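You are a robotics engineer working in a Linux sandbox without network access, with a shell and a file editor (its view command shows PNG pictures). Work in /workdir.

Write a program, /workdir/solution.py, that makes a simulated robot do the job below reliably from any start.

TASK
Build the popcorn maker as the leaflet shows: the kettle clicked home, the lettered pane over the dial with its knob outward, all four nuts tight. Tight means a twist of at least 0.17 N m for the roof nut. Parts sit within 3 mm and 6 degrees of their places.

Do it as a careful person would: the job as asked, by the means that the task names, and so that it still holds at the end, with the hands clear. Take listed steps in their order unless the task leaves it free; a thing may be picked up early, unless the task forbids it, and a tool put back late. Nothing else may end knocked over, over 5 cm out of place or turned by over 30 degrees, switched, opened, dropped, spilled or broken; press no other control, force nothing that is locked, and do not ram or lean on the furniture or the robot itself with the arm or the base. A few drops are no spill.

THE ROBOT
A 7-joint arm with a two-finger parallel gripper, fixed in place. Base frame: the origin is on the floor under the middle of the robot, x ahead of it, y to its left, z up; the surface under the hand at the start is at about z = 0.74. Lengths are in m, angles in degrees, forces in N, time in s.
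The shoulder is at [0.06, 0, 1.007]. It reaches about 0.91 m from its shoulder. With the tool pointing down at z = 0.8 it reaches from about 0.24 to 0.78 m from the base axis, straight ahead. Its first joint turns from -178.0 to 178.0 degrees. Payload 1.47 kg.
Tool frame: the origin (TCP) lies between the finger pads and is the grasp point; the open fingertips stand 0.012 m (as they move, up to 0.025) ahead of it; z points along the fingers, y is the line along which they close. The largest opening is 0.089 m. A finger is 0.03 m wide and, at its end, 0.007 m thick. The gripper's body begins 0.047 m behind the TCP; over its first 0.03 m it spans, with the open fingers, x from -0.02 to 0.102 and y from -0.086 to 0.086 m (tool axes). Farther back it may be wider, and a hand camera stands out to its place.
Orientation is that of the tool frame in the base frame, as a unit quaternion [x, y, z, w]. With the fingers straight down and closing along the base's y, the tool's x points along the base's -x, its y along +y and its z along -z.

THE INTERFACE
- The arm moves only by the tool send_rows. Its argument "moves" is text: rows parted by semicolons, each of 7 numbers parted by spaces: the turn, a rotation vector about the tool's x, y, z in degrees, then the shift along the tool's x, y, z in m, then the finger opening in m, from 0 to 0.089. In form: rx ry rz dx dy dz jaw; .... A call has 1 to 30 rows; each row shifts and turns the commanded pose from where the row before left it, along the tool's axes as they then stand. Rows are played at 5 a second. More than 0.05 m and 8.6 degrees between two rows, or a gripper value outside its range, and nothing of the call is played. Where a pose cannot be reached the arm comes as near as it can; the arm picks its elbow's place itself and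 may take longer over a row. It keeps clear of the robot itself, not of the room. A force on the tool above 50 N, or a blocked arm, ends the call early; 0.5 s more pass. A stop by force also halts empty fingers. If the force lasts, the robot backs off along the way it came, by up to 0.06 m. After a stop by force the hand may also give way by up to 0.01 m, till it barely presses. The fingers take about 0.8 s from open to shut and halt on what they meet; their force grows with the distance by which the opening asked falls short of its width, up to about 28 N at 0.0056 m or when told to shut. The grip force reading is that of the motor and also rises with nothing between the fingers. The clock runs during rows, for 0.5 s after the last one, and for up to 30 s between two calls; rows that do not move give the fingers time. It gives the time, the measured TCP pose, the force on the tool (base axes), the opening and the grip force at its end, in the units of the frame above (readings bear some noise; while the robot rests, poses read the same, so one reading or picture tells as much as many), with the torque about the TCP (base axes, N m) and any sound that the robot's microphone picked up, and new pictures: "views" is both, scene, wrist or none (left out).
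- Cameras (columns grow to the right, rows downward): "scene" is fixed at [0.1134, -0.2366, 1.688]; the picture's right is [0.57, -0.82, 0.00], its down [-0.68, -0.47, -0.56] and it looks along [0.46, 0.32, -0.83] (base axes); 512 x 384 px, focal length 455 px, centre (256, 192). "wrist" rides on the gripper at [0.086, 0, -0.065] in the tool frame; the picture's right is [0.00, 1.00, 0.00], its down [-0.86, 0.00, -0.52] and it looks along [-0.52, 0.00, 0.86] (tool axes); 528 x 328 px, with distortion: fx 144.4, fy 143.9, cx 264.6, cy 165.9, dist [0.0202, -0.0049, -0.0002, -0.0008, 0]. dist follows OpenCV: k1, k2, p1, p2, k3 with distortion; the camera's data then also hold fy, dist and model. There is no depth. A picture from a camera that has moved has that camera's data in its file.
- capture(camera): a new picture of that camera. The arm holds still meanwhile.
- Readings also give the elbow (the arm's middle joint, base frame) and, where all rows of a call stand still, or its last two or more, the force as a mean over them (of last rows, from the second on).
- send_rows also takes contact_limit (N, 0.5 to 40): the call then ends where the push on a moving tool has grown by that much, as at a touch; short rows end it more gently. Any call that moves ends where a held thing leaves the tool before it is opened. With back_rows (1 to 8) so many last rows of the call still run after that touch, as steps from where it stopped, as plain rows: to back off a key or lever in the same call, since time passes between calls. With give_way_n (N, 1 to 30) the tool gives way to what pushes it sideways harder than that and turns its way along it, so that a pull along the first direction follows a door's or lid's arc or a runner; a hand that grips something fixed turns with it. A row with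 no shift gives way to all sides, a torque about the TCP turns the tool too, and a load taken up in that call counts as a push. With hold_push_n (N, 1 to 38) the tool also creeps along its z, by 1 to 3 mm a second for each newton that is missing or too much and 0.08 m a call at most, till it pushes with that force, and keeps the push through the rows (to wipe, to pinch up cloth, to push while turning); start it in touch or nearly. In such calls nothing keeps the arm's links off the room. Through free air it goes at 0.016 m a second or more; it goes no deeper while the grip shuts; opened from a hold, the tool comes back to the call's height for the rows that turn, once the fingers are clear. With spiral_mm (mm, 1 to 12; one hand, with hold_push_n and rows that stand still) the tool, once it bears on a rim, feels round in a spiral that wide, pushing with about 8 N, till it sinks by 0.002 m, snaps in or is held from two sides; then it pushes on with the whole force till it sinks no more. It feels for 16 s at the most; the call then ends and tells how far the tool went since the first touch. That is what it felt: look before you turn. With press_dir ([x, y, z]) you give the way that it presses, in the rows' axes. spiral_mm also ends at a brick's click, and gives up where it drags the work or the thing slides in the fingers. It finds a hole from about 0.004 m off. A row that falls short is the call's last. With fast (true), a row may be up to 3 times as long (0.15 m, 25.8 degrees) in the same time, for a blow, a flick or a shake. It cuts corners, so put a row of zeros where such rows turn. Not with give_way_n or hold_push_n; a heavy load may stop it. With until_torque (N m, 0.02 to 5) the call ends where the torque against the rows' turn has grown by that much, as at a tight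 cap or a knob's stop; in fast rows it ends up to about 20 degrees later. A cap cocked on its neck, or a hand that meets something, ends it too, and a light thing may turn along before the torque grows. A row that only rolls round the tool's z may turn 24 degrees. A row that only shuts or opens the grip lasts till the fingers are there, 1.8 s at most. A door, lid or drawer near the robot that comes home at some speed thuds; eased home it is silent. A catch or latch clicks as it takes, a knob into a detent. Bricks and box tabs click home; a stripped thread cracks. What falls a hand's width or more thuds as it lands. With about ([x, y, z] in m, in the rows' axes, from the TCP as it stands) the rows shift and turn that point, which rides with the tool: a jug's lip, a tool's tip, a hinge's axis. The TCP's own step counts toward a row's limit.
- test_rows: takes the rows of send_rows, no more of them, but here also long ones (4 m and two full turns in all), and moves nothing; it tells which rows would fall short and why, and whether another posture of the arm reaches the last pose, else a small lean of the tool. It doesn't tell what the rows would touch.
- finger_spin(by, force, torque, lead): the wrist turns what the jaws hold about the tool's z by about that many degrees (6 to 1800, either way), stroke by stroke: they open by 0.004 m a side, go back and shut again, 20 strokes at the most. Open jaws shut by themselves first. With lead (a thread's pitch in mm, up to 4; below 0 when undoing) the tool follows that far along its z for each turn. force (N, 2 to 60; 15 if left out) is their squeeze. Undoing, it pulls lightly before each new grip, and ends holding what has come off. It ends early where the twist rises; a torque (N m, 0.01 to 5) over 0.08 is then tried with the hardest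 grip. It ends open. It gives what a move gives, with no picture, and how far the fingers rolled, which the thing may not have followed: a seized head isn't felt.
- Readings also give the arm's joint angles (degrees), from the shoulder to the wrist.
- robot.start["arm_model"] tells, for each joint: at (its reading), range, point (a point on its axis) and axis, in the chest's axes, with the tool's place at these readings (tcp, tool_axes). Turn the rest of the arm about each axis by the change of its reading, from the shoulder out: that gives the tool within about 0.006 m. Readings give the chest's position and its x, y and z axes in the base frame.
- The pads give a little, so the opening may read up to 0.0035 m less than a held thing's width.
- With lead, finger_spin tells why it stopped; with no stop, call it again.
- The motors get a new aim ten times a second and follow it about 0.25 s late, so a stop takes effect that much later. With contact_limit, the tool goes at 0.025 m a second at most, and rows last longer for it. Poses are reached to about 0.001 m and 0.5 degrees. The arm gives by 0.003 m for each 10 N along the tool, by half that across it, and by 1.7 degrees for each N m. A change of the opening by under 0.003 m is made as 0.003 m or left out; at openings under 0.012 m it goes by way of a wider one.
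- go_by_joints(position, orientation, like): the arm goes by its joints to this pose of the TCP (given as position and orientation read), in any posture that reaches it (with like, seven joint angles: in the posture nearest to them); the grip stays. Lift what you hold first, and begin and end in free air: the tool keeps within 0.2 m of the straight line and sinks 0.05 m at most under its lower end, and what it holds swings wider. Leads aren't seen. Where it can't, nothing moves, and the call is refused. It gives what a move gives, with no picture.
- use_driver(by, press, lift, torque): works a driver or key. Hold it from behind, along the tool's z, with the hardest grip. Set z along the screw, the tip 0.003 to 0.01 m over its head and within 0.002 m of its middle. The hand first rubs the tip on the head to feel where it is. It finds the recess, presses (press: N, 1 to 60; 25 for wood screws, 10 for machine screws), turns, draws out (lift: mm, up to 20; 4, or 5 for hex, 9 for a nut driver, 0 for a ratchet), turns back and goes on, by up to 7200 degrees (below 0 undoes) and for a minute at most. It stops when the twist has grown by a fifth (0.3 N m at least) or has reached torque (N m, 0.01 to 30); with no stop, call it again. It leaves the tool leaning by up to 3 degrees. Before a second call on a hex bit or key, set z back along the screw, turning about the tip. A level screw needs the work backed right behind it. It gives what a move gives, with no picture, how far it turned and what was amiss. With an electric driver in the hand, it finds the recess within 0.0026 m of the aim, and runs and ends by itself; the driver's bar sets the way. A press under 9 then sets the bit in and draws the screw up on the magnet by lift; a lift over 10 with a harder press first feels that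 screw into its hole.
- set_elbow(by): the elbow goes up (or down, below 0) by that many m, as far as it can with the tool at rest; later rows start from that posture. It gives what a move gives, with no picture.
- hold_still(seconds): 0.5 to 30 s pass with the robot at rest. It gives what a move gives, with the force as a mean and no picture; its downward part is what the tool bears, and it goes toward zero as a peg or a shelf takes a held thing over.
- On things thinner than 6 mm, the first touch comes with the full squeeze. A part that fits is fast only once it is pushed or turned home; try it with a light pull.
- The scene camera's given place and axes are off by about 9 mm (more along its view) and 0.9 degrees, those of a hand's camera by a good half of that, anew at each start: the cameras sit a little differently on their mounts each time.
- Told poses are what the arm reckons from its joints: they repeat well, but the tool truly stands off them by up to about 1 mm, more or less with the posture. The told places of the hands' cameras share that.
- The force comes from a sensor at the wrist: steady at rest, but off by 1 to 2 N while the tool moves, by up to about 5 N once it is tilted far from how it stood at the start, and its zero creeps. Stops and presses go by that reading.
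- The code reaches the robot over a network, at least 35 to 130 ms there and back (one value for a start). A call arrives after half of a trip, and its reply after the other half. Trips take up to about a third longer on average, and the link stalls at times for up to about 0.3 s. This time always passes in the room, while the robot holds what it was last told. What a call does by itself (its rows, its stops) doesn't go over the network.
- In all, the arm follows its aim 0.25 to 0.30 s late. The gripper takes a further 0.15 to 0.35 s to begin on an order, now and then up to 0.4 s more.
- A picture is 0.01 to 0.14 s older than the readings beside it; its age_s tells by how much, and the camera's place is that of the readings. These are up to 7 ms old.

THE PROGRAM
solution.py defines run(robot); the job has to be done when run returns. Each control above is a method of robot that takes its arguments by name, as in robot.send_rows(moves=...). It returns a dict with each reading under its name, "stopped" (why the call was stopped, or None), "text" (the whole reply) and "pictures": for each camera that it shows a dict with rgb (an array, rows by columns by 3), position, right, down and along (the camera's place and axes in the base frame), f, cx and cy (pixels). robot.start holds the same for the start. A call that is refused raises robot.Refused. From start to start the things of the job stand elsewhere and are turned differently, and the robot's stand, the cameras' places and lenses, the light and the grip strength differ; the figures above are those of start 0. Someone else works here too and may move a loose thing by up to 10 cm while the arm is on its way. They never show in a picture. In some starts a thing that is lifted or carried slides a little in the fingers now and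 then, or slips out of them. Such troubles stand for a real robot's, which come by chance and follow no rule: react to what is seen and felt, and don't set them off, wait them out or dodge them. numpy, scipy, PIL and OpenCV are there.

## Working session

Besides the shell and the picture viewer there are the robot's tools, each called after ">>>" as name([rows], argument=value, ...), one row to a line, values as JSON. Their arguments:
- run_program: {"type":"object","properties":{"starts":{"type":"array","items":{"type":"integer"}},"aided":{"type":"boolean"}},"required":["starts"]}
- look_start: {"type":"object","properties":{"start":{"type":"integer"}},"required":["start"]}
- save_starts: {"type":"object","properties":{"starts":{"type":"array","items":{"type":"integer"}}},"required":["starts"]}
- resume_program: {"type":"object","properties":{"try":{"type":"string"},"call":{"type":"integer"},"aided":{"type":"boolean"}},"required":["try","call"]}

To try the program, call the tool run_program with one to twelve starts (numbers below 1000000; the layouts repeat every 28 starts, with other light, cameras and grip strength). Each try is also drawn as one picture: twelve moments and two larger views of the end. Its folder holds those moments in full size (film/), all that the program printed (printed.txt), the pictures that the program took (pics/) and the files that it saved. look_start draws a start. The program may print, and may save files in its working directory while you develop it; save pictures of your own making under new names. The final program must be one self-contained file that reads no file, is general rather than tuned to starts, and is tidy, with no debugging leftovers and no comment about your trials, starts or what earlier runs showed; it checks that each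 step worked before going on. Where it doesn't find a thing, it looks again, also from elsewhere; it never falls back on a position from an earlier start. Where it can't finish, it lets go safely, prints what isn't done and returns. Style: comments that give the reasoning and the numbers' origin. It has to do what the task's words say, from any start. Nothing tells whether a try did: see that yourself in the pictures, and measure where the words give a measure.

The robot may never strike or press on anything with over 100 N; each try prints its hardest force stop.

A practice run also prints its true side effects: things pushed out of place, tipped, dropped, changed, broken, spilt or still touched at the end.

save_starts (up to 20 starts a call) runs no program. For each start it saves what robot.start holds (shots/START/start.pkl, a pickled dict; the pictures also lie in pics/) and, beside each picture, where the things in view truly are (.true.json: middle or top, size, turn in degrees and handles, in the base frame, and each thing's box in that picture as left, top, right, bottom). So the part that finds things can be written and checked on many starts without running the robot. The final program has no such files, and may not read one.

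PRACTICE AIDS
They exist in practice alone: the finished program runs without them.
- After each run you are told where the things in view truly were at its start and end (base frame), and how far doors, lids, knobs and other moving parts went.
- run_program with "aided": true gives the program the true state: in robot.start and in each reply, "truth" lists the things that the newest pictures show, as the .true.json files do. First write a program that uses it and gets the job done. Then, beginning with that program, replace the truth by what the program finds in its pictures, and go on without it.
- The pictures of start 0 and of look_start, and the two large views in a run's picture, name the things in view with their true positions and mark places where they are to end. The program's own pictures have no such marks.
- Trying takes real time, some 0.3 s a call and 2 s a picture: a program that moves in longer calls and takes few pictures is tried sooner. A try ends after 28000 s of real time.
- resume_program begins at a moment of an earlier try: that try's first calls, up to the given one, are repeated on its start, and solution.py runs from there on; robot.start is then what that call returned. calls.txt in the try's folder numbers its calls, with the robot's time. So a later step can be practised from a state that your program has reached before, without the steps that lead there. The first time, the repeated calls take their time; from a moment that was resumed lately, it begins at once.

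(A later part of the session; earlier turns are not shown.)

View /workdir/tmp/a.png

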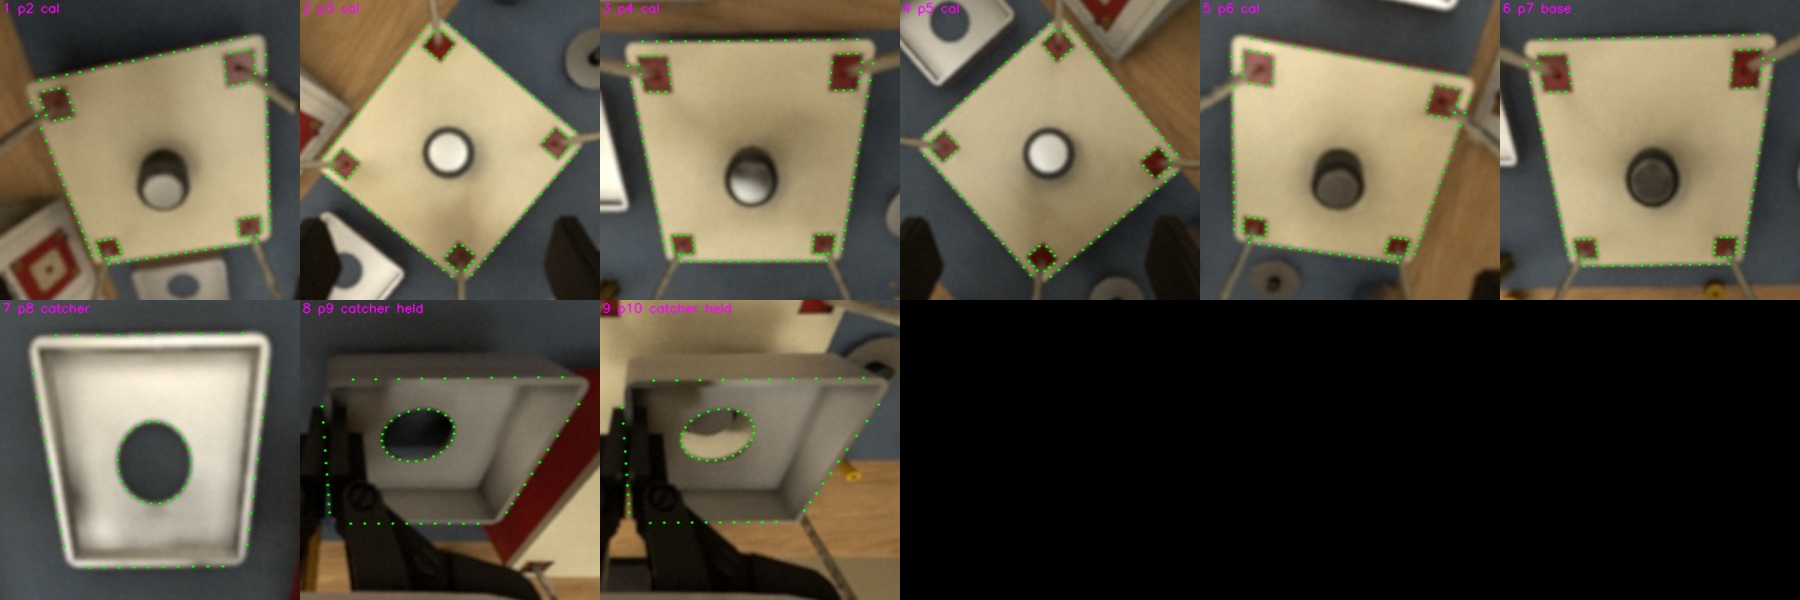

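```bash
cd /workdir && ls dev && cat dev/p1_head.py dev/p2_arm.py
```

```text
build.py
e1.py
e2.py
e3.py
e4.py
kin.py
lib0.py
mont.py
p1_head.py
p2_arm.py
p3_vision.py
p4_parts.py
vis0.py
vw.py
x1.py
"""Builds the popcorn maker in the order of its leaflet.

The hand camera is calibrated on the maker's base. Every part is then found, measured by
fitting its known edges to close pictures, gripped, measured again in the fingers, felt into
its place, and checked there.

Lengths are in m, angles in degrees, forces in N. The sizes of the parts and of the hand were
measured in calibrated pictures; the other figures of the robot come from its description.
"""
import itertools

import cv2
import numpy as np
from scipy.spatial.transform import Rotation

#<dev
import json as _json, os as _os, time as _time
cv2.setNumThreads(1)
np.set_printoptions(precision=4, suppress=True, linewidth=200)
_DEV = {'t': 0.0, 'n': 0, 'pic': 0, 'call': 0, 'on': True}
def log(*a):
    line = ' '.join(f'{x:.4f}' if isinstance(x, float) else str(x) for x in a)
    if not _DEV['on']:
        print(line); return
    with open('log.txt', 'a') as f:
        f.write(f"[{_DEV['t']:.0f}s c{_DEV['call']} p{_DEV['pic']}] {line}\n")
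def dbg(name, view, E, size=300, pad=14):
    if len(E) == 0 or _DEV.get('nodbg'): return
    uv = view.project(E[:, :3]); lo, hi = uv.min(0) - pad, uv.max(0) + pad
    c = (lo + hi) / 2; s = size / min(500, (hi - lo).max())
    M = np.array([[s, 0, size / 2 - s * c[0]], [0, s, size / 2 - s * c[1]]])
    im = cv2.warpAffine(np.ascontiguousarray(view.rgb[..., ::-1]).astype(np.uint8), M, (size, size), flags=cv2.INTER_CUBIC)
    for p in uv @ M[:, :2].T + M[:, 2]:
        if abs(p).max() < 2000: cv2.circle(im, (int(p[0] * 8), int(p[1] * 8)), 6, (0, 255, 0), -1, cv2.LINE_AA, 3)
    _DEV['n'] += 1
    cv2.putText(im, f"{_DEV['n']} p{getattr(view,'number',0)} {name}", (2, 12), 0, 0.42, (255, 0, 255), 1, cv2.LINE_AA)
    if _DEV['on']: cv2.imwrite(f"dbg_{_DEV['n']:03d}.jpg", im)
    else: _DEV.setdefault('ims', []).append(im)
#>dev

# ---------------------------------------------------------------------------- geometry

X, Y, Z = np.eye(3)
DOWN = np.diag([1.0, -1.0, -1.0])  # fingers down, the camera on the side away from the robot


class Failed(Exception):
    """A step did not work."""


def turn(vector):
    """The rotation matrix of a rotation vector in degrees."""
    return cv2.Rodrigues(np.radians(np.asarray(vector, float)))[0]


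def rotvec(matrix):
    return Rotation.from_matrix(matrix).as_rotvec(degrees=True)


def unit(vector):
    return vector / max(np.linalg.norm(vector), 1e-12)


def level(heading):
    """The level unit vector that points along a heading."""
    return np.array([np.cos(np.radians(heading)), np.sin(np.radians(heading)), 0.0])


def heading_of(vector):
    return np.degrees(np.arctan2(vector[1], vector[0]))


def wrap(angle, period=360.0):
    return (angle + period / 2) % period - period / 2


def tipping(axis):
    """The shortest rotation, as a vector, that takes the vertical to this axis."""
    return unit(np.cross(Z, axis)) * np.degrees(np.arccos(np.clip(axis[2], -1, 1)))


def flat_distance(a, b):
    return np.linalg.norm((np.asarray(a) - b)[..., :2], axis=-1)


class Pose:
    """A position p and a rotation matrix R; a @ b chains two poses."""

    def __init__(self, p=(0, 0, 0), R=None):
        self.p = np.array(p, float)
        self.R = np.eye(3) if R is None else R

    def __matmul__(self, other):
        return Pose(self(other.p), self.R @ other.R)

    def __call__(self, points):
        return np.asarray(points, float) @ self.R.T + self.p

    def __add__(self, shift):
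        return Pose(self.p + shift, self.R)

    def inverse(self):
        return Pose(-self.p @ self.R, self.R.T)

    def at_height(self, z):
        return self + (z - self.p[2]) * Z

    @property
    def yaw(self):
        return heading_of(self.R[:, 0])

    @property
    def tilt(self):
        return np.linalg.norm(tipping(self.R[:, 2]))
    #<dev
    def __repr__(self):
        return f'<{self.p[0]:.4f} {self.p[1]:.4f} {self.p[2]:.4f} yaw {self.yaw:.1f} tilt {self.tilt:.1f}>'
    #>dev


def upright(p, yaw=0.0):
    return Pose(p, turn(yaw * Z))


def hand_axes(heading, lean=0.0):
    """Tool axes with the camera toward `heading`; a lean above 0 swings the fingers that way."""
    return turn(heading * Z) @ turn(-lean * Y) @ DOWN


# ---------------------------------------------------------------------------- the arm

SHOULDER = np.array([0.06, 0.0, 1.007])
CAMERA = np.array([0.086, 0.0, -0.065])  # in the tool frame
OPEN = 0.089


def tip_length(gap):
    """How far the fingertips stand ahead of the TCP: they swing on links 0.055 m long."""
    return np.sqrt(0.055 ** 2 - (gap / 2 - 0.009) ** 2) - 0.030


def hand_boxes(gap):
    """Boxes round the hand and wrist in the tool frame, as [box, low or high corner, axis]."""
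    tip, half = tip_length(gap), gap / 2
    boxes = [((-0.021, -0.048, -0.077), (0.021, 0.048, -0.047)),  # front of the body
             ((-0.037, -0.050, -0.150), (0.037, 0.050, -0.077)),  # body
             ((-0.048, -0.048, -0.270), (0.048, 0.048, -0.150)),  # wrist
             ((0.069, -0.015, -0.095), (0.103, 0.015, -0.049)),   # camera
             ((0.030, -0.005, -0.125), (0.075, 0.005, -0.075)),   # its stalk
             ((-0.062, -0.018, -0.125), (-0.025, 0.018, -0.081))]  # housing opposite it
    finger = [((-0.015, half, tip - 0.026), (0.015, half + 0.007, tip)),
              ((-0.016, half, tip - 0.060), (0.016, half + 0.016, tip - 0.026)),
              ((-0.016, half / 2, -0.060), (0.016, half + 0.032, tip - 0.046)),
              ((-0.012, 0.030, -0.095), (0.012, 0.058 + 0.32 * gap, -0.045))]
    boxes += finger + [((a[0], -b[1], a[2]), (b[0], -a[1], b[2])) for a, b in finger]
    return np.array(boxes)


def corners(box):
    return np.array(list(itertools.product(*np.transpose(box))))


def wrist_state(tool):
    """The spare reach at a tool pose, and the angle of the last joint there.

    From the arm's model: the wrist's centre lies 0.247 m behind the TCP and 0.076 m aside,
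    and at most 0.649 m from the shoulder.
    """
    along = tool.R[:, 2]
    out = tool.p - SHOULDER
    aside = unit(out - (out @ along) * along)
    spare = 0.649 - np.linalg.norm(out - 0.247 * along - 0.076 * aside)
    return spare, np.degrees(np.arctan2(-aside @ tool.R[:, 1], aside @ tool.R[:, 0]))


def reachable(tool, spare=0.008):
    """Short of full stretch, and clear of the last joint's stops at 175 degrees."""
    left, roll = wrist_state(tool)
    return left > spare and abs(roll) < 150 and np.hypot(*tool.p[:2]) > 0.27


def between(a, b, step, turn_step=8.0):
    """Poses on a straight line from a to b; the hand never rolls through its joint's stop."""
    def split(tool):
        tip = tipping(-tool.R[:, 2])
        roll = heading_of((turn(-tip) @ tool.R)[:, 0])
        azimuth = heading_of(tool.p)
        return tip, azimuth + wrap(roll - azimuth)

    (tip_a, roll_a), (tip_b, roll_b) = split(a), split(b)
    angle = np.hypot(np.linalg.norm(tip_b - tip_a), roll_b - roll_a) * 1.05
    count = max(1, int(np.ceil(max(np.linalg.norm(b.p - a.p) / step, angle / turn_step))))
    return [Pose(a.p + s * (b.p - a.p),
                 turn(tip_a + s * (tip_b - tip_a)) @ hand_axes(roll_a + s * (roll_b - roll_a)))
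            for s in np.arange(1, count + 1) / count]


class Arm:
    """Moves the tool by poses in the base frame.

    Rows add to the robot's own aim, which it does not report. `aim` is our reckoning of it.
    """

    def __init__(self, robot):
        self.robot = robot
        self.jaw = min(OPEN, robot.start["finger_gap"])
        self._read(robot.start)
        self._resync()

    def _read(self, reply):
        self.reply = reply
        self.tool = Pose(reply["position"], Rotation.from_quat(reply["orientation"]).as_matrix())
        self.gap = reply["finger_gap"]
        self.force = np.array(reply["ft_force"])
        self.stopped = reply["stopped"]
        _DEV['t'] = reply['time']  #dev

    def _resync(self):
        self.aim, self.arrivals = self.tool, 1

    def call(self, name, **arguments):
        """Calls a control that leaves the robot's aim where the tool ends."""
        _DEV['call'] += 1  #dev
        self._read(getattr(self.robot, name)(**arguments))
        log(name, {k: v for k, v in arguments.items() if k != 'moves'}, self.tool, 'gap', self.gap, 'F', self.force, '|', self.stopped, '|', ' / '.join(l for l in self.reply['text'].split('\n') if l.split(':')[0] not in ('time', 'position', 'orientation', 'ft_force', 'finger_gap', 'gripper_force', 'joint angles', 'elbow', 'chest position', 'chest axes', 'stopped')))  #dev
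        self._resync()
        return self.reply

    def play(self, poses, **options):
        """Sends one row for each pose. True if all of them were played."""
        for first in range(0, len(poses), 30):
            rows = []
            for pose in poses[first:first + 30]:
                move = self.aim.inverse() @ pose
                rows.append(" ".join(f"{v:.5f}" for v in (*rotvec(move.R), *move.p, self.jaw)))
                self.aim = pose
            _DEV['call'] += 1  #dev
            self._read(self.robot.send_rows(moves="; ".join(rows), **options))
            if options or self.stopped or 'sound' in self.reply['text'] or 'short' in self.reply['text']: log('  rows', len(rows), options, 'off', np.round((self.tool.p - self.aim.p) * 1e3, 1), self.tool, 'gap', self.gap, 'F', self.force, '|', self.stopped, '|', ' / '.join(l for l in self.reply['text'].split('\n') if l.split(':')[0] not in ('time', 'position', 'orientation', 'ft_force', 'finger_gap', 'gripper_force', 'joint angles', 'elbow', 'chest position', 'chest axes', 'stopped')))  #dev
            if self.stopped or "hold_push_n" in options or "give_way_n" in options:
                self._resync()
            if self.stopped:
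                return False
        return True

    def push(self, target, step=0.002, **options):
        """A straight move that may meet something. True if it was not stopped."""
        return self.play(between(self.aim, target, step), **options)

    def go(self, *targets, step=0.045, rest=0):
        """Straight moves through free air, checked at the end."""
        for _ in range(3):
            poses = []
            for target in targets:
                poses += between(poses[-1] if poses else self.aim, target, step)
            if not self.play(poses + poses[-1:] * rest):
                raise Failed(f"a move was stopped: {self.stopped}")
            miss = self.tool.p - self.aim.p
            twist = rotvec(self.tool.R @ self.aim.R.T)
            if np.linalg.norm(miss) < 0.004 and np.linalg.norm(twist) < 1.5:
                # The joints move in steps of about 1.5 mm at the tool, so each arrival is a
                # noisy reading of the robot's aim: average them.
                self.arrivals = min(self.arrivals + 1, 8)
                self.aim = Pose(self.aim.p + miss / self.arrivals,
                                turn(twist / self.arrivals) @ self.aim.R)
                return
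            log('  missed', targets[-1], miss, twist, self.reply['joint angles'])  #dev
            self._resync()
            targets = targets[-1:]
        raise Failed("the arm does not reach a pose")

    def settle(self, target, tolerance=0.0003, point=(0, 0, 0), tries=6):
        """Goes to a pose until a point that rides with the tool is sideways within tolerance.

        A slightly different height puts the joints on other steps, and so gives a new chance.
        """
        nudge = np.zeros(3)
        for attempt in range(tries):
            self.go(target + nudge, step=0.015)
            miss = (self.tool(point) - target(point)) * (1, 1, 0)
            if np.linalg.norm(miss) < tolerance * (1 + attempt / 6):
                break
            nudge = 0.5 * nudge * (1, 1, 0) - 0.6 * miss + 0.0007 * ((attempt + 1) % 3) * Z
        log('  settle', attempt, np.round(miss * 1e3, 2))  #dev

    def grip(self, opening):
        self.jaw = opening
        self.play([self.aim] * 3)
        log('  grip', opening, '->', self.gap, self.reply['gripper_force'], self.force)  #dev

    def untwist(self, tool):
        """Goes to a pose high in free air, in the plain posture with the elbow on top."""
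        azimuth = heading_of(tool.p)
        like = [azimuth, 5, 0, 100, 0, 70, wrist_state(tool)[1]]
        self.call("go_by_joints", position=tool.p.tolist(),
                  orientation=Rotation.from_matrix(tool.R).as_quat().tolist(),
                  like=[float(angle) for angle in like])
```

```bash
cd /workdir && cat dev/p3_vision.py dev/p4_parts.py
```

```text
# ---------------------------------------------------------------------------- pictures

class View:
    """One picture of the hand camera, with its place corrected by the mount's error."""

    def __init__(self, picture, gap, mount):
        self.rgb = picture["rgb"].astype(np.float32)
        self.focal = np.array([picture["f"], picture["fy"]])
        self.centre = np.array([picture["cx"], picture["cy"]])
        self.distortion = np.array(picture["dist"], float)
        u, _, vt = np.linalg.svd(np.transpose([picture[k] for k in ("right", "down", "along")]))
        self.told = Pose(picture["position"], u @ vt)
        # The camera's axes are told more finely than the tool's, so take the tool from them.
        pitch = turn(-31.15 * Y) @ turn(90 * Z)
        self.tool = self.told @ Pose(CAMERA, pitch).inverse()
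        self.gap = gap
        self.mount_at(mount)
        self.mask_hand()

    def mount_at(self, mount):
        self.camera = self.told @ Pose(mount[:3], turn(mount[3:]))
        return self

    def mask_hand(self):
        """Marks in `free` the pixels that the hand itself does not cover."""
        self.free = np.zeros(self.rgb.shape[:2], np.uint8)
        self.free[3:-3, 3:-3] = 1
        boxes = hand_boxes(self.gap)
        for box in (boxes[0], *boxes[6:]):
            self.hide(self.tool(corners(box + [[-0.001], [0.001]])))
        self.free[285:] = 0  # from this row on there is only the gripper's body

    def hide(self, points):
        hull = cv2.convexHull(np.round(self.project(points)).astype(np.int32))
        cv2.fillConvexPoly(self.free, hull, 0)

    def project(self, points):
        seen = (np.asarray(points, float) - self.camera.p) @ self.camera.R
        depth = np.maximum(seen[..., 2], 1e-3)
        x, y = seen[..., 0] / depth, seen[..., 1] / depth
        k1, k2, p1, p2, _ = self.distortion
        r = np.minimum(x * x + y * y, 5.0)  # the lens model holds only within the picture
        k = 1 + k1 * r + k2 * r * r
        x, y = np.clip(x, -9, 9), np.clip(y, -9, 9)
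        bent = [x * k + 2 * p1 * x * y + p2 * (r + 2 * x * x),
                y * k + 2 * p2 * x * y + p1 * (r + 2 * y * y)]
        return self.centre + self.focal * np.stack(bent, -1)

    def sample(self, pixels, image=None, how=cv2.INTER_CUBIC):
        pixels = np.atleast_2d(pixels).astype(np.float32)
        grid = pixels if pixels.ndim == 3 else pixels[None]
        values = cv2.remap(self.rgb if image is None else image, grid, None, how)
        return values if pixels.ndim == 3 else values[0]

    def shows(self, pixels):
        return self.sample(pixels, self.free, cv2.INTER_NEAREST) > 0


# An edge is an array of samples: place (3), direction (3), and a sign. Seen with the edge
# running ahead, the sign is 1 if its left is the brighter side, -1 if its right is, else 0.

def line(a, b, count, sign=0):
    a, b = np.array(a, float), np.array(b, float)
    along = (np.arange(count)[:, None] + 0.5) / count
    return np.hstack([a + along * (b - a), np.tile([*unit(b - a), sign], (count, 1))])


def ring(radius, z, count, sign=0, span=(0.0, 360.0)):
    t = np.radians(span[0] + (np.arange(count) + 0.5) / count * (span[1] - span[0]))
    c, s, one = np.cos(t), np.sin(t), np.ones(count)
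    return np.stack([radius * c, radius * s, z * one, -s, c, 0 * one, sign * one], 1)


def placed(edges, pose):
    return np.hstack([pose(edges[:, :3]), edges[:, 3:6] @ pose.R.T, edges[:, 6:]])


QUARTERS = [upright((0, 0, 0), yaw) for yaw in (0, 90, 180, 270)]


def fourfold(*edges):
    return np.vstack([placed(np.vstack(edges), quarter) for quarter in QUARTERS])


def square(half, z, count, sign=0, corner=0.0):
    return fourfold(line((half, corner - half, z), (half, half - corner, z), count, sign))


def shifted(edges, x, y):
    return edges + (x, y, 0, 0, 0, 0, 0)


def cylinder(radius, low, high, eye, count, sign=0, flank=3):
    """The outline of an upright cylinder as seen from `eye`."""
    toward, away = heading_of(eye), np.hypot(*eye[:2])
    if away < 1.3 * radius:
        return ring(radius, high if eye[2] > low else low, count, sign)
    half = np.degrees(np.arccos(radius / away))
    near, far = (low, high) if eye[2] > low else (high, low)
    left, right = radius * level(toward + half), radius * level(toward - half)
    if eye[2] <= low:
        sign = -sign
    return np.vstack([ring(radius, near, count // 2, sign, (toward - half, toward + half)),
                      line(left + near * Z, left + far * Z, flank, sign),
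                      ring(radius, far, count // 2, sign, (toward + half, toward + 360 - half)),
                      line(right + far * Z, right + near * Z, flank, sign)])


def in_picture(view, edges):
    """The samples' pixels, and the unit normals there that point to the edge's left."""
    pixels = view.project(edges[:, :3])
    ahead = view.project(edges[:, :3] + 1e-4 * edges[:, 3:6]) - pixels
    ahead /= np.linalg.norm(ahead, axis=1, keepdims=True) + 1e-12
    return pixels, np.stack([ahead[:, 1], -ahead[:, 0]], 1)


def find_edges(view, edges, reach):
    """For each sample, the best colour step within `reach` pixels across it, and its weight."""
    pixels, normals = in_picture(view, edges)
    offsets = np.arange(-reach - 1, reach + 1.01, 0.25)
    profile = view.sample(pixels[:, None] + offsets[None, :, None] * normals[:, None])
    change, offsets = profile[:, 4:] - profile[:, :-4], offsets[2:-2]
    slope = np.linalg.norm(change, axis=2)
    peaks = np.zeros(slope.shape, bool)
    peaks[:, 2:-2] = (slope[:, 2:-2] >= slope[:, 1:-3]) & (slope[:, 2:-2] > slope[:, 3:-1])
    peaks &= change.sum(2) * edges[:, 6:] >= 0
    best = np.argmax(peaks * np.sqrt(slope) * np.exp(-0.5 * (offsets / reach) ** 2), 1)
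    best, each = np.clip(best, 2, len(offsets) - 3), np.arange(len(edges))
    before, top, after = (slope[each, best + k] for k in (-2, 0, 2))
    vertex = 0.25 * np.clip((before - after) / np.minimum(before - 2 * top + after, -1e-6), -2, 2)
    found = pixels + (offsets[best] + vertex)[:, None] * normals
    # Grain alone gives steps of about 3 grey levels a pixel; 15 is a clear edge.
    weight = np.clip((top - 3) / 12, 0, 1) * peaks.any(1)
    shown = view.shows(pixels)
    return found, normals, weight * shown, shown


def fit_edges(model, sigma, reaches):
    """Fits parameters, 0 at first and likely within `sigma`, so that edges match pictures.

    model(x, fresh) gives [(view, edges)]; it may pick other samples only when `fresh`.
    Returns x and the share of the visible samples that lie on an edge.
    """
    sigma = np.asarray(sigma, float)
    free = np.flatnonzero(sigma)
    x = np.zeros(len(sigma))
    for reach in reaches:
        matches = [find_edges(view, edges, reach) for view, edges in model(x, True)]
        weight, shown = (np.concatenate([match[k] for match in matches]) for k in (2, 3))

        def misses(x):
            return np.concatenate([((view.project(edges[:, :3]) - match[0]) * match[1]).sum(1)
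                                   for (view, edges), match in zip(model(x, False), matches)])

        miss = misses(x)
        slopes = np.stack([(misses(x + 1e-3 * sigma * np.eye(len(x))[k]) - miss) * 1e3
                           for k in free], 1)
        step = np.zeros(len(free))
        for _ in range(6):
            # Samples far off count for little; the others are good to about 0.4 pixels.
            w = weight / (1 + ((miss + slopes @ step) / (0.3 * reach)) ** 2) ** 2 / 0.4 ** 2
            step = -np.linalg.solve(slopes.T @ (slopes * w[:, None]) + np.eye(len(free)),
                                    slopes.T @ (w * miss) + x[free] / sigma[free])
        x[free] += step * sigma[free]
    agree = (np.abs(misses(x)) < 0.7) & (weight > 0.2)
    return x, agree.sum() / max(shown.sum(), 0.3 * len(shown))


def moved(pose, x, pivot=(0, 0, 0)):
    """The pose shifted by x[:3] and turned by x[3:] about a pivot, all in its own axes."""
    R = turn(x[3:6])
    return pose @ Pose(x[:3] + pivot - R @ pivot, R)


def fit_pose(views, outline, pose, sigma, reaches=(3, 2, 1.5, 1.2), pivot=(0, 0, 0)):
    """Refines a thing's pose. outline(eye) gives its edges as seen from there, in its frame."""
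    samples = []

    def model(x, fresh):
        now = moved(pose, x, pivot)
        if fresh:
            samples[:] = [outline(now.inverse()(view.camera.p)) for view in views]
        return [(view, placed(edges, now)) for view, edges in zip(views, samples)]

    x, quality = fit_edges(model, sigma, reaches)
    return moved(pose, x, pivot), quality


# ---------------------------------------------------------------------------- the parts
# Each part's frame has its origin under its middle, and z up; the base's is on its deck.

TABLE, MAT = 0.740, 0.748
DECK = 0.050        # the deck's height over the mat
ROD = 0.065         # the rods stand this far from the base's middle along both of its axes
ROD_TOP = 0.133     # over the deck


def base_outline(eye):
    return np.vstack([square(0.0823, 0, 16, 1, 0.008),
                      fourfold(shifted(square(0.0102, 0, 3, -1, 0.002), ROD, ROD))])


def catcher_outline(eye):
    return np.vstack([square(0.0502, 0.024, 10, 1, 0.008), ring(0.0201, 0.003, 24)])


def kettle_outline(eye):
    return np.vstack([ring(0.0279, 0.048, 32), ring(0.0248, 0.048, 24),
                      cylinder(0.028, 0, 0.048, eye, 16)])


def lid_outline(eye):
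    return np.vstack([ring(0.029, 0.010, 32), cylinder(0.0078, 0.012, 0.023, eye, 16, 0, 2)])


def stirrer_outline(eye):
    return np.vstack([ring(0.0068, 0.032, 20), ring(0.003, 0.032, 12, -1),
                      cylinder(0.007, 0.006, 0.032, eye, 8, 0, 4)])


def nut_outline(eye):
    return np.vstack([ring(0.0124, 0.018, 24), ring(0.003, 0.018, 12, -1),
                      cylinder(0.0124, 0.004, 0.018, eye, 16)])


def post_top(z):
    half, slot, floor = 0.010, 0.0019, 0.0061
    return np.vstack([ring(0.0032, z, 12, -1),
                      fourfold(line((half, -half + 0.001, z), (half, -slot - 0.001, z), 3),
                               line((half, slot + 0.001, z), (half, half - 0.001, z), 3),
                               line((half, -slot, z), (floor, -slot, z), 1),
                               line((floor, -slot, z), (floor, slot, z), 1),
                               line((floor, slot, z), (half, slot, z), 1))])


def post_outline(eye):
    return post_top(0.124)


def roof_outline(eye):
    return np.vstack([square(0.0818, 0.0055, 12, 0, 0.008), square(0.0421, 0.0055, 10, 1, 0.003),
                      fourfold(shifted(ring(0.0034, 0.0055, 8), ROD, ROD))])


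def band(low, high, eye):
    """The outline of a pane's coloured band; the pane lies in its frame's x-z plane."""
    side = 1.0 if eye[1] > 0 else -1.0
    near, far, end = 0.0017 * side, -0.0017 * side, 0.050
    edges = [line((-end, far, high), (end, far, high), 16),
             line((-end, near, low if abs(eye[1]) > 0.008 else high),
                  (end, near, low if abs(eye[1]) > 0.008 else high), 16)]
    for x in (-end, end):
        edges.append(line((x, far, high), (x, near, high), 2))
        if abs(eye[1]) > 0.008:
            edges.append(line((x, near, low), (x, near, high), 4))
    return np.vstack(edges)


def pane_outline(eye):
    return band(0.107, 0.119, eye)


def hatch_outline(eye):
    return band(0.089, 0.119, eye)
```

```bash
cd /workdir && cat dev/x1.py dev/build.py dev/mont.py; cat runs/008_start8/log.txt | head -60; ls runs runs/008_start8
```

```text
class Job:
    def __init__(s,robot):
        s.robot=robot; s.arm=Arm(robot); s.mount=np.zeros(6); s.truth=robot.start.get('truth')
    def snap(s,label=''):
        _DEV['call']+=1; _DEV['pic']+=1
        pic=s.robot.capture(camera='wrist')['pictures']['wrist']
        v=View(pic,s.arm.gap,s.mount); v.number=_DEV['pic']
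        with open('pics.txt','a') as f: f.write(_json.dumps({'n':_DEV['pic'],'label':label,'gap':s.arm.gap,'mount':s.mount.tolist()})+'\n')
        return v
    def travel(s,t,z=0.99,**k):
        a=s.arm; z0=max(z,a.aim.p[2])
        if a.aim.p[2]<z-0.01: a.go(a.aim.at_height(z))
        a.go(t.at_height(max(z,t.p[2])),**(k if t.p[2]>=z else {}))
        if t.p[2]<z: a.go(t,**k)
    def look(s,c,h,lean=0,z=0.98,label=''):
        R=hand_axes(h,lean); s.travel(Pose(np.array(c)-R@CAMERA,R),z,rest=1); return s.snap(label)
    def calibrate(s,base):
        views=[]
        for h,lean,out,z in [(-100,0,.11,.24),(-50,28,0,.22),(0,0,.06,.24),(50,28,0,.22),(100,0,.11,.24)]:
            views.append(s.look(base.p+out*level(h)+z*Z,h,lean,0.96,'cal'))
        def model(x,fresh):
            E=placed(base_outline(None)[:(64 if coarse else None)],moved(base,x[:6])); return [(v.mount_at(s.mount+x[6:]),E) for v in views]
        for coarse,re in((True,(12,10,8,6,4)),(False,(2,1.5,1.2))):
            x,q=fit_edges(model,[.01,.01,.004,0,0,3,.01,.01,.01,1,1,1],re); base=moved(base,x[:6]); s.mount=s.mount+x[6:]
        log('cal',base,s.mount,q)
        for v in views: dbg('cal',v,placed(base_outline(None),base))
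        s.base=base
    def see(s,name,outline,pose,views,sigma=(.003,.003,.001,0,0,3,),**k):
        p,q=fit_pose(views,outline,pose,sigma,**k); log('see',name,p,round(q,2),'d',np.round((p.p-pose.p)*1e3,1))
        for v in views: dbg(name,v,placed(outline(p.inverse()(v.camera.p)),p))
        return p
def run(robot):
    j=Job(robot); a=j.arm
    T=lambda n,z,k=0:[upright([*t['centre'][:2],z],t['yaw']) for t in j.truth if n in t['name']][k]
    a.untwist(Pose([0.45,0.05,1.06],hand_axes(0)))
    log(a.reply['joint angles'])
    v=j.snap(); log('tool',v.tool,a.tool,rotvec(v.tool.R@a.tool.R.T))
    j.calibrate(upright([0.668,0.04,0.798],0))
    # weigh and drag the base
    g=Pose(j.base.p+(0.008+tip_length(0.039))*Z,hand_axes(0)); a.jaw=0.055
    j.travel(g+0.04*Z); a.go(g,step=0.01); a.grip(0)
    a.call('hold_still',seconds=0.5)
    for k in range(4):
        a.push(a.aim+0.0015*Z); log('lift',a.tool,a.force,a.reply['ft_torque'])
    a.push(a.aim+(-0.045*X),step=0.005); log('drag',a.tool,a.force,a.reply['ft_torque'])
    a.push(a.aim+(-0.006*Z)); log('down',a.tool,a.force)
    a.grip(0.055); j.base=j.base+(-0.045*X)
    v=j.look(j.base.p+.05*X+.24*Z,0); j.base=j.see('base',base_outline,j.base,[v],reaches=(6,4,2,1.5,1.2))
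    # catcher
    c=T('catcher',MAT); v=j.look(c.p+[0.03,0,.21],0); c=j.see('catcher',catcher_outline,c,[v])
    c=upright(c.p,wrap(c.yaw,90))
    rel=Pose([0.015,0.0485,0.008+tip_length(0.003)],DOWN); a.jaw=0.025
    j.travel(c@rel+0.04*Z); a.settle(c@rel); a.grip(0); rel=c.inverse()@a.tool
    a.go(a.aim+0.03*Z,step=.01,rest=1); log('weight',a.force); v=j.snap()
    c=j.see('catcher held',catcher_outline,v.tool@rel.inverse(),[v],(.002,.002,.002,2,2,2)); rel=c.inverse()@v.tool; log('rel',rel)
    goal=upright(j.base.p,wrap(j.base.yaw,90))
    j.travel(goal@rel+0.045*Z,1.0,step=.02,rest=1); v=j.snap()
    j.see('catcher held',catcher_outline,v.tool@rel.inverse(),[v],(.002,.002,.002,2,2,2))
    a.settle(goal@rel+0.031*Z,point=rel.inverse().p)
    a.push(goal@rel+0.001*Z,step=0.002,contact_limit=3); log('catcher at',(a.tool@rel.inverse()).p-goal.p); j.snap()
import sys,glob,re
mode=sys.argv[1]; src=''.join(open(f).read() for f in sorted(glob.glob('/workdir/dev/p[0-9]*.py')))
if mode=='final':
    src=re.sub(r'(?ms)^ *#<dev\n.*?^ *#>dev\n','',src)
    src=''.join(l for l in src.splitlines(True) if not l.rstrip().endswith('#dev'))
    src=re.sub(r'\n{4,}','\n\n\n',src).rstrip()+'\n'
for f in sys.argv[2:]: src+='\n'+open(f).read()
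open('/workdir/solution.py' if mode!='lib' else '/workdir/dev/sol.py','w').write(src)
compile(src,'solution.py','exec')
import sys,glob,cv2,numpy as np
d=glob.glob(f'/workdir/runs/{sys.argv[1]}*')[0]
fs=sorted(glob.glob(d+'/dbg_*.jpg')); a=int(sys.argv[2]) if len(sys.argv)>2 else 1; b=int(sys.argv[3]) if len(sys.argv)>3 else 999
ims=[cv2.imread(f) for f in fs if a<=int(f[-7:-4])<=b]; n=min(6,len(ims))
while len(ims)%n: ims.append(np.zeros_like(ims[0]))
cv2.imwrite('/workdir/tmp/a.png',np.vstack([np.hstack(ims[i:i+n]) for i in range(0,len(ims),n)]))
[4s c1 p0] go_by_joints {'position': [0.45, 0.05, 1.06], 'orientation': [1.0, 0.0, 0.0, 0.0], 'like': [6.34019174590991, 5.0, 0.0, 100.0, 0.0, 70.0, 7.305759533310827]} <0.4498 0.0498 1.0600 yaw -0.0 tilt 179.7> gap 0.0888 F [ 0.3 -0.1  0.5] | None | ft_torque: [0.02, 0.04, 0.0]
[4s c1 p0] [8.7, -16.6, -1.2, 118.6, -0.5, 78.2, 7.7]
[4s c2 p1] tool <0.4488 0.0494 1.0598 yaw 0.0 tilt 179.6> <0.4498 0.0498 1.0600 yaw -0.0 tilt 179.7> [-0.0467  0.0554  0.0401]
[21s c16 p6] cal <0.6664 0.0387 0.7985 yaw -0.2 tilt 0.0> [ 0.0068  0.0069  0.0069 -0.1062 -0.5986  0.6429] 0.9607
[30s c21 p6]   grip 0 -> 0.0401 28.1000 [0.2 0.9 0.5]
[31s c22 p6] hold_still {'seconds': 0.5} <0.6666 0.0397 0.8310 yaw 0.2 tilt 179.9> gap 0.0401 F [0.4 1.  0.4] | None | mean force: [0.41, 1.14, 0.41] / ft_torque: [0.22, 0.04, 0.26]
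[32s c23 p6] lift <0.6666 0.0397 0.8310 yaw 0.2 tilt 179.9> [ 0.8  1.3 -1.3] [-0.3, 0.0, -0.25]
[33s c24 p6] lift <0.6666 0.0397 0.8311 yaw 0.2 tilt 179.9> [ 1.4  0.6 -3.8] [0.17, 0.03, 0.24]
[34s c25 p6] lift <0.6665 0.0397 0.8312 yaw 0.2 tilt 179.9> [ 3.9  1.  -8.9] [-0.13, -0.01, 0.08]
[35s c26 p6] lift <0.6661 0.0396 0.8312 yaw 0.2 tilt 179.9> [ 2.1  1.  -9.7] [-0.29, -0.02, -0.05]
[37s c27 p6] drag <0.6216 0.0393 0.8312 yaw 0.2 tilt 0.0> [  0.6   0.3 -13.5] [-0.12, 0.05, 0.04]
[38s c28 p6] down <0.6217 0.0393 0.8313 yaw 0.2 tilt 179.9> [-5.1 -0.7  0.3]
[40s c29 p6]   grip 0.0550 -> 0.0547 0.1000 [-0.1  0.3  0.3]
[44s c33 p7] see base <0.6215 0.0382 0.7986 yaw -0.1 tilt 0.0> 0.9600 d [ 0.1 -0.4  0.2]
[47s c36 p8] see catcher <0.6762 0.2085 0.7493 yaw -90.2 tilt 0.0> 1.0000 d [-1.8 -1.5  1.3]
[56s c45 p8]   settle 5 [ 0.85 -0.07  0.  ]
[58s c46 p8]   grip 0 -> 0.0029 24.7000 [-0.2  0.2  0.4]
[59s c47 p8] weight [ 0.   0.4 -0.4]
[59s c48 p9] see catcher held <0.6765 0.2078 0.7789 yaw -0.2 tilt 0.3> 0.9800 d [ 1.2 -0.  -0.7]
[59s c48 p9] rel <0.0144 0.0485 0.0342 yaw 0.1 tilt 179.6>
[67s c52 p10] see catcher held <0.6209 0.0381 0.8447 yaw -0.4 tilt 0.9> 0.5700 d [ 0.6  0.5 -0.3]
[71s c57 p10]   settle 4 [-0.35  0.04  0.  ]
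[72s c58 p10]   rows 16 {'contact_limit': 3} off [-0.2  0.4 26.6] <0.6358 0.0871 0.8605 yaw -0.0 tilt 179.5> gap 0.0029 F [-0.2  0.2  1. ] | stopped in row 5: the force on the tool changed by as much as was asked; the commanded pose now lies on the row's line, as far along as the tool got | ft_torque: [-0.03, 0.03, -0.01] / joints allow a turn about the tool's z of: [200.0, -210.0] / stopped in row 5: the force on the tool changed by as much as was asked; the commanded pose now lies on the row's line, as far along as the tool got
[72s c58 p10] catcher at [-0.0002  0.0003  0.0277]
runs:
002_start1
004_start2
005_start2
006_start2
007_start2
007_start3
008_start8

runs/008_start8:
calls.txt
dbg_001.jpg
dbg_002.jpg
dbg_003.jpg
dbg_004.jpg
dbg_005.jpg
dbg_006.jpg
dbg_007.jpg
dbg_008.jpg
dbg_009.jpg
film
film.png
log.txt
pics
pics.txt
printed.txt
solution.py
```

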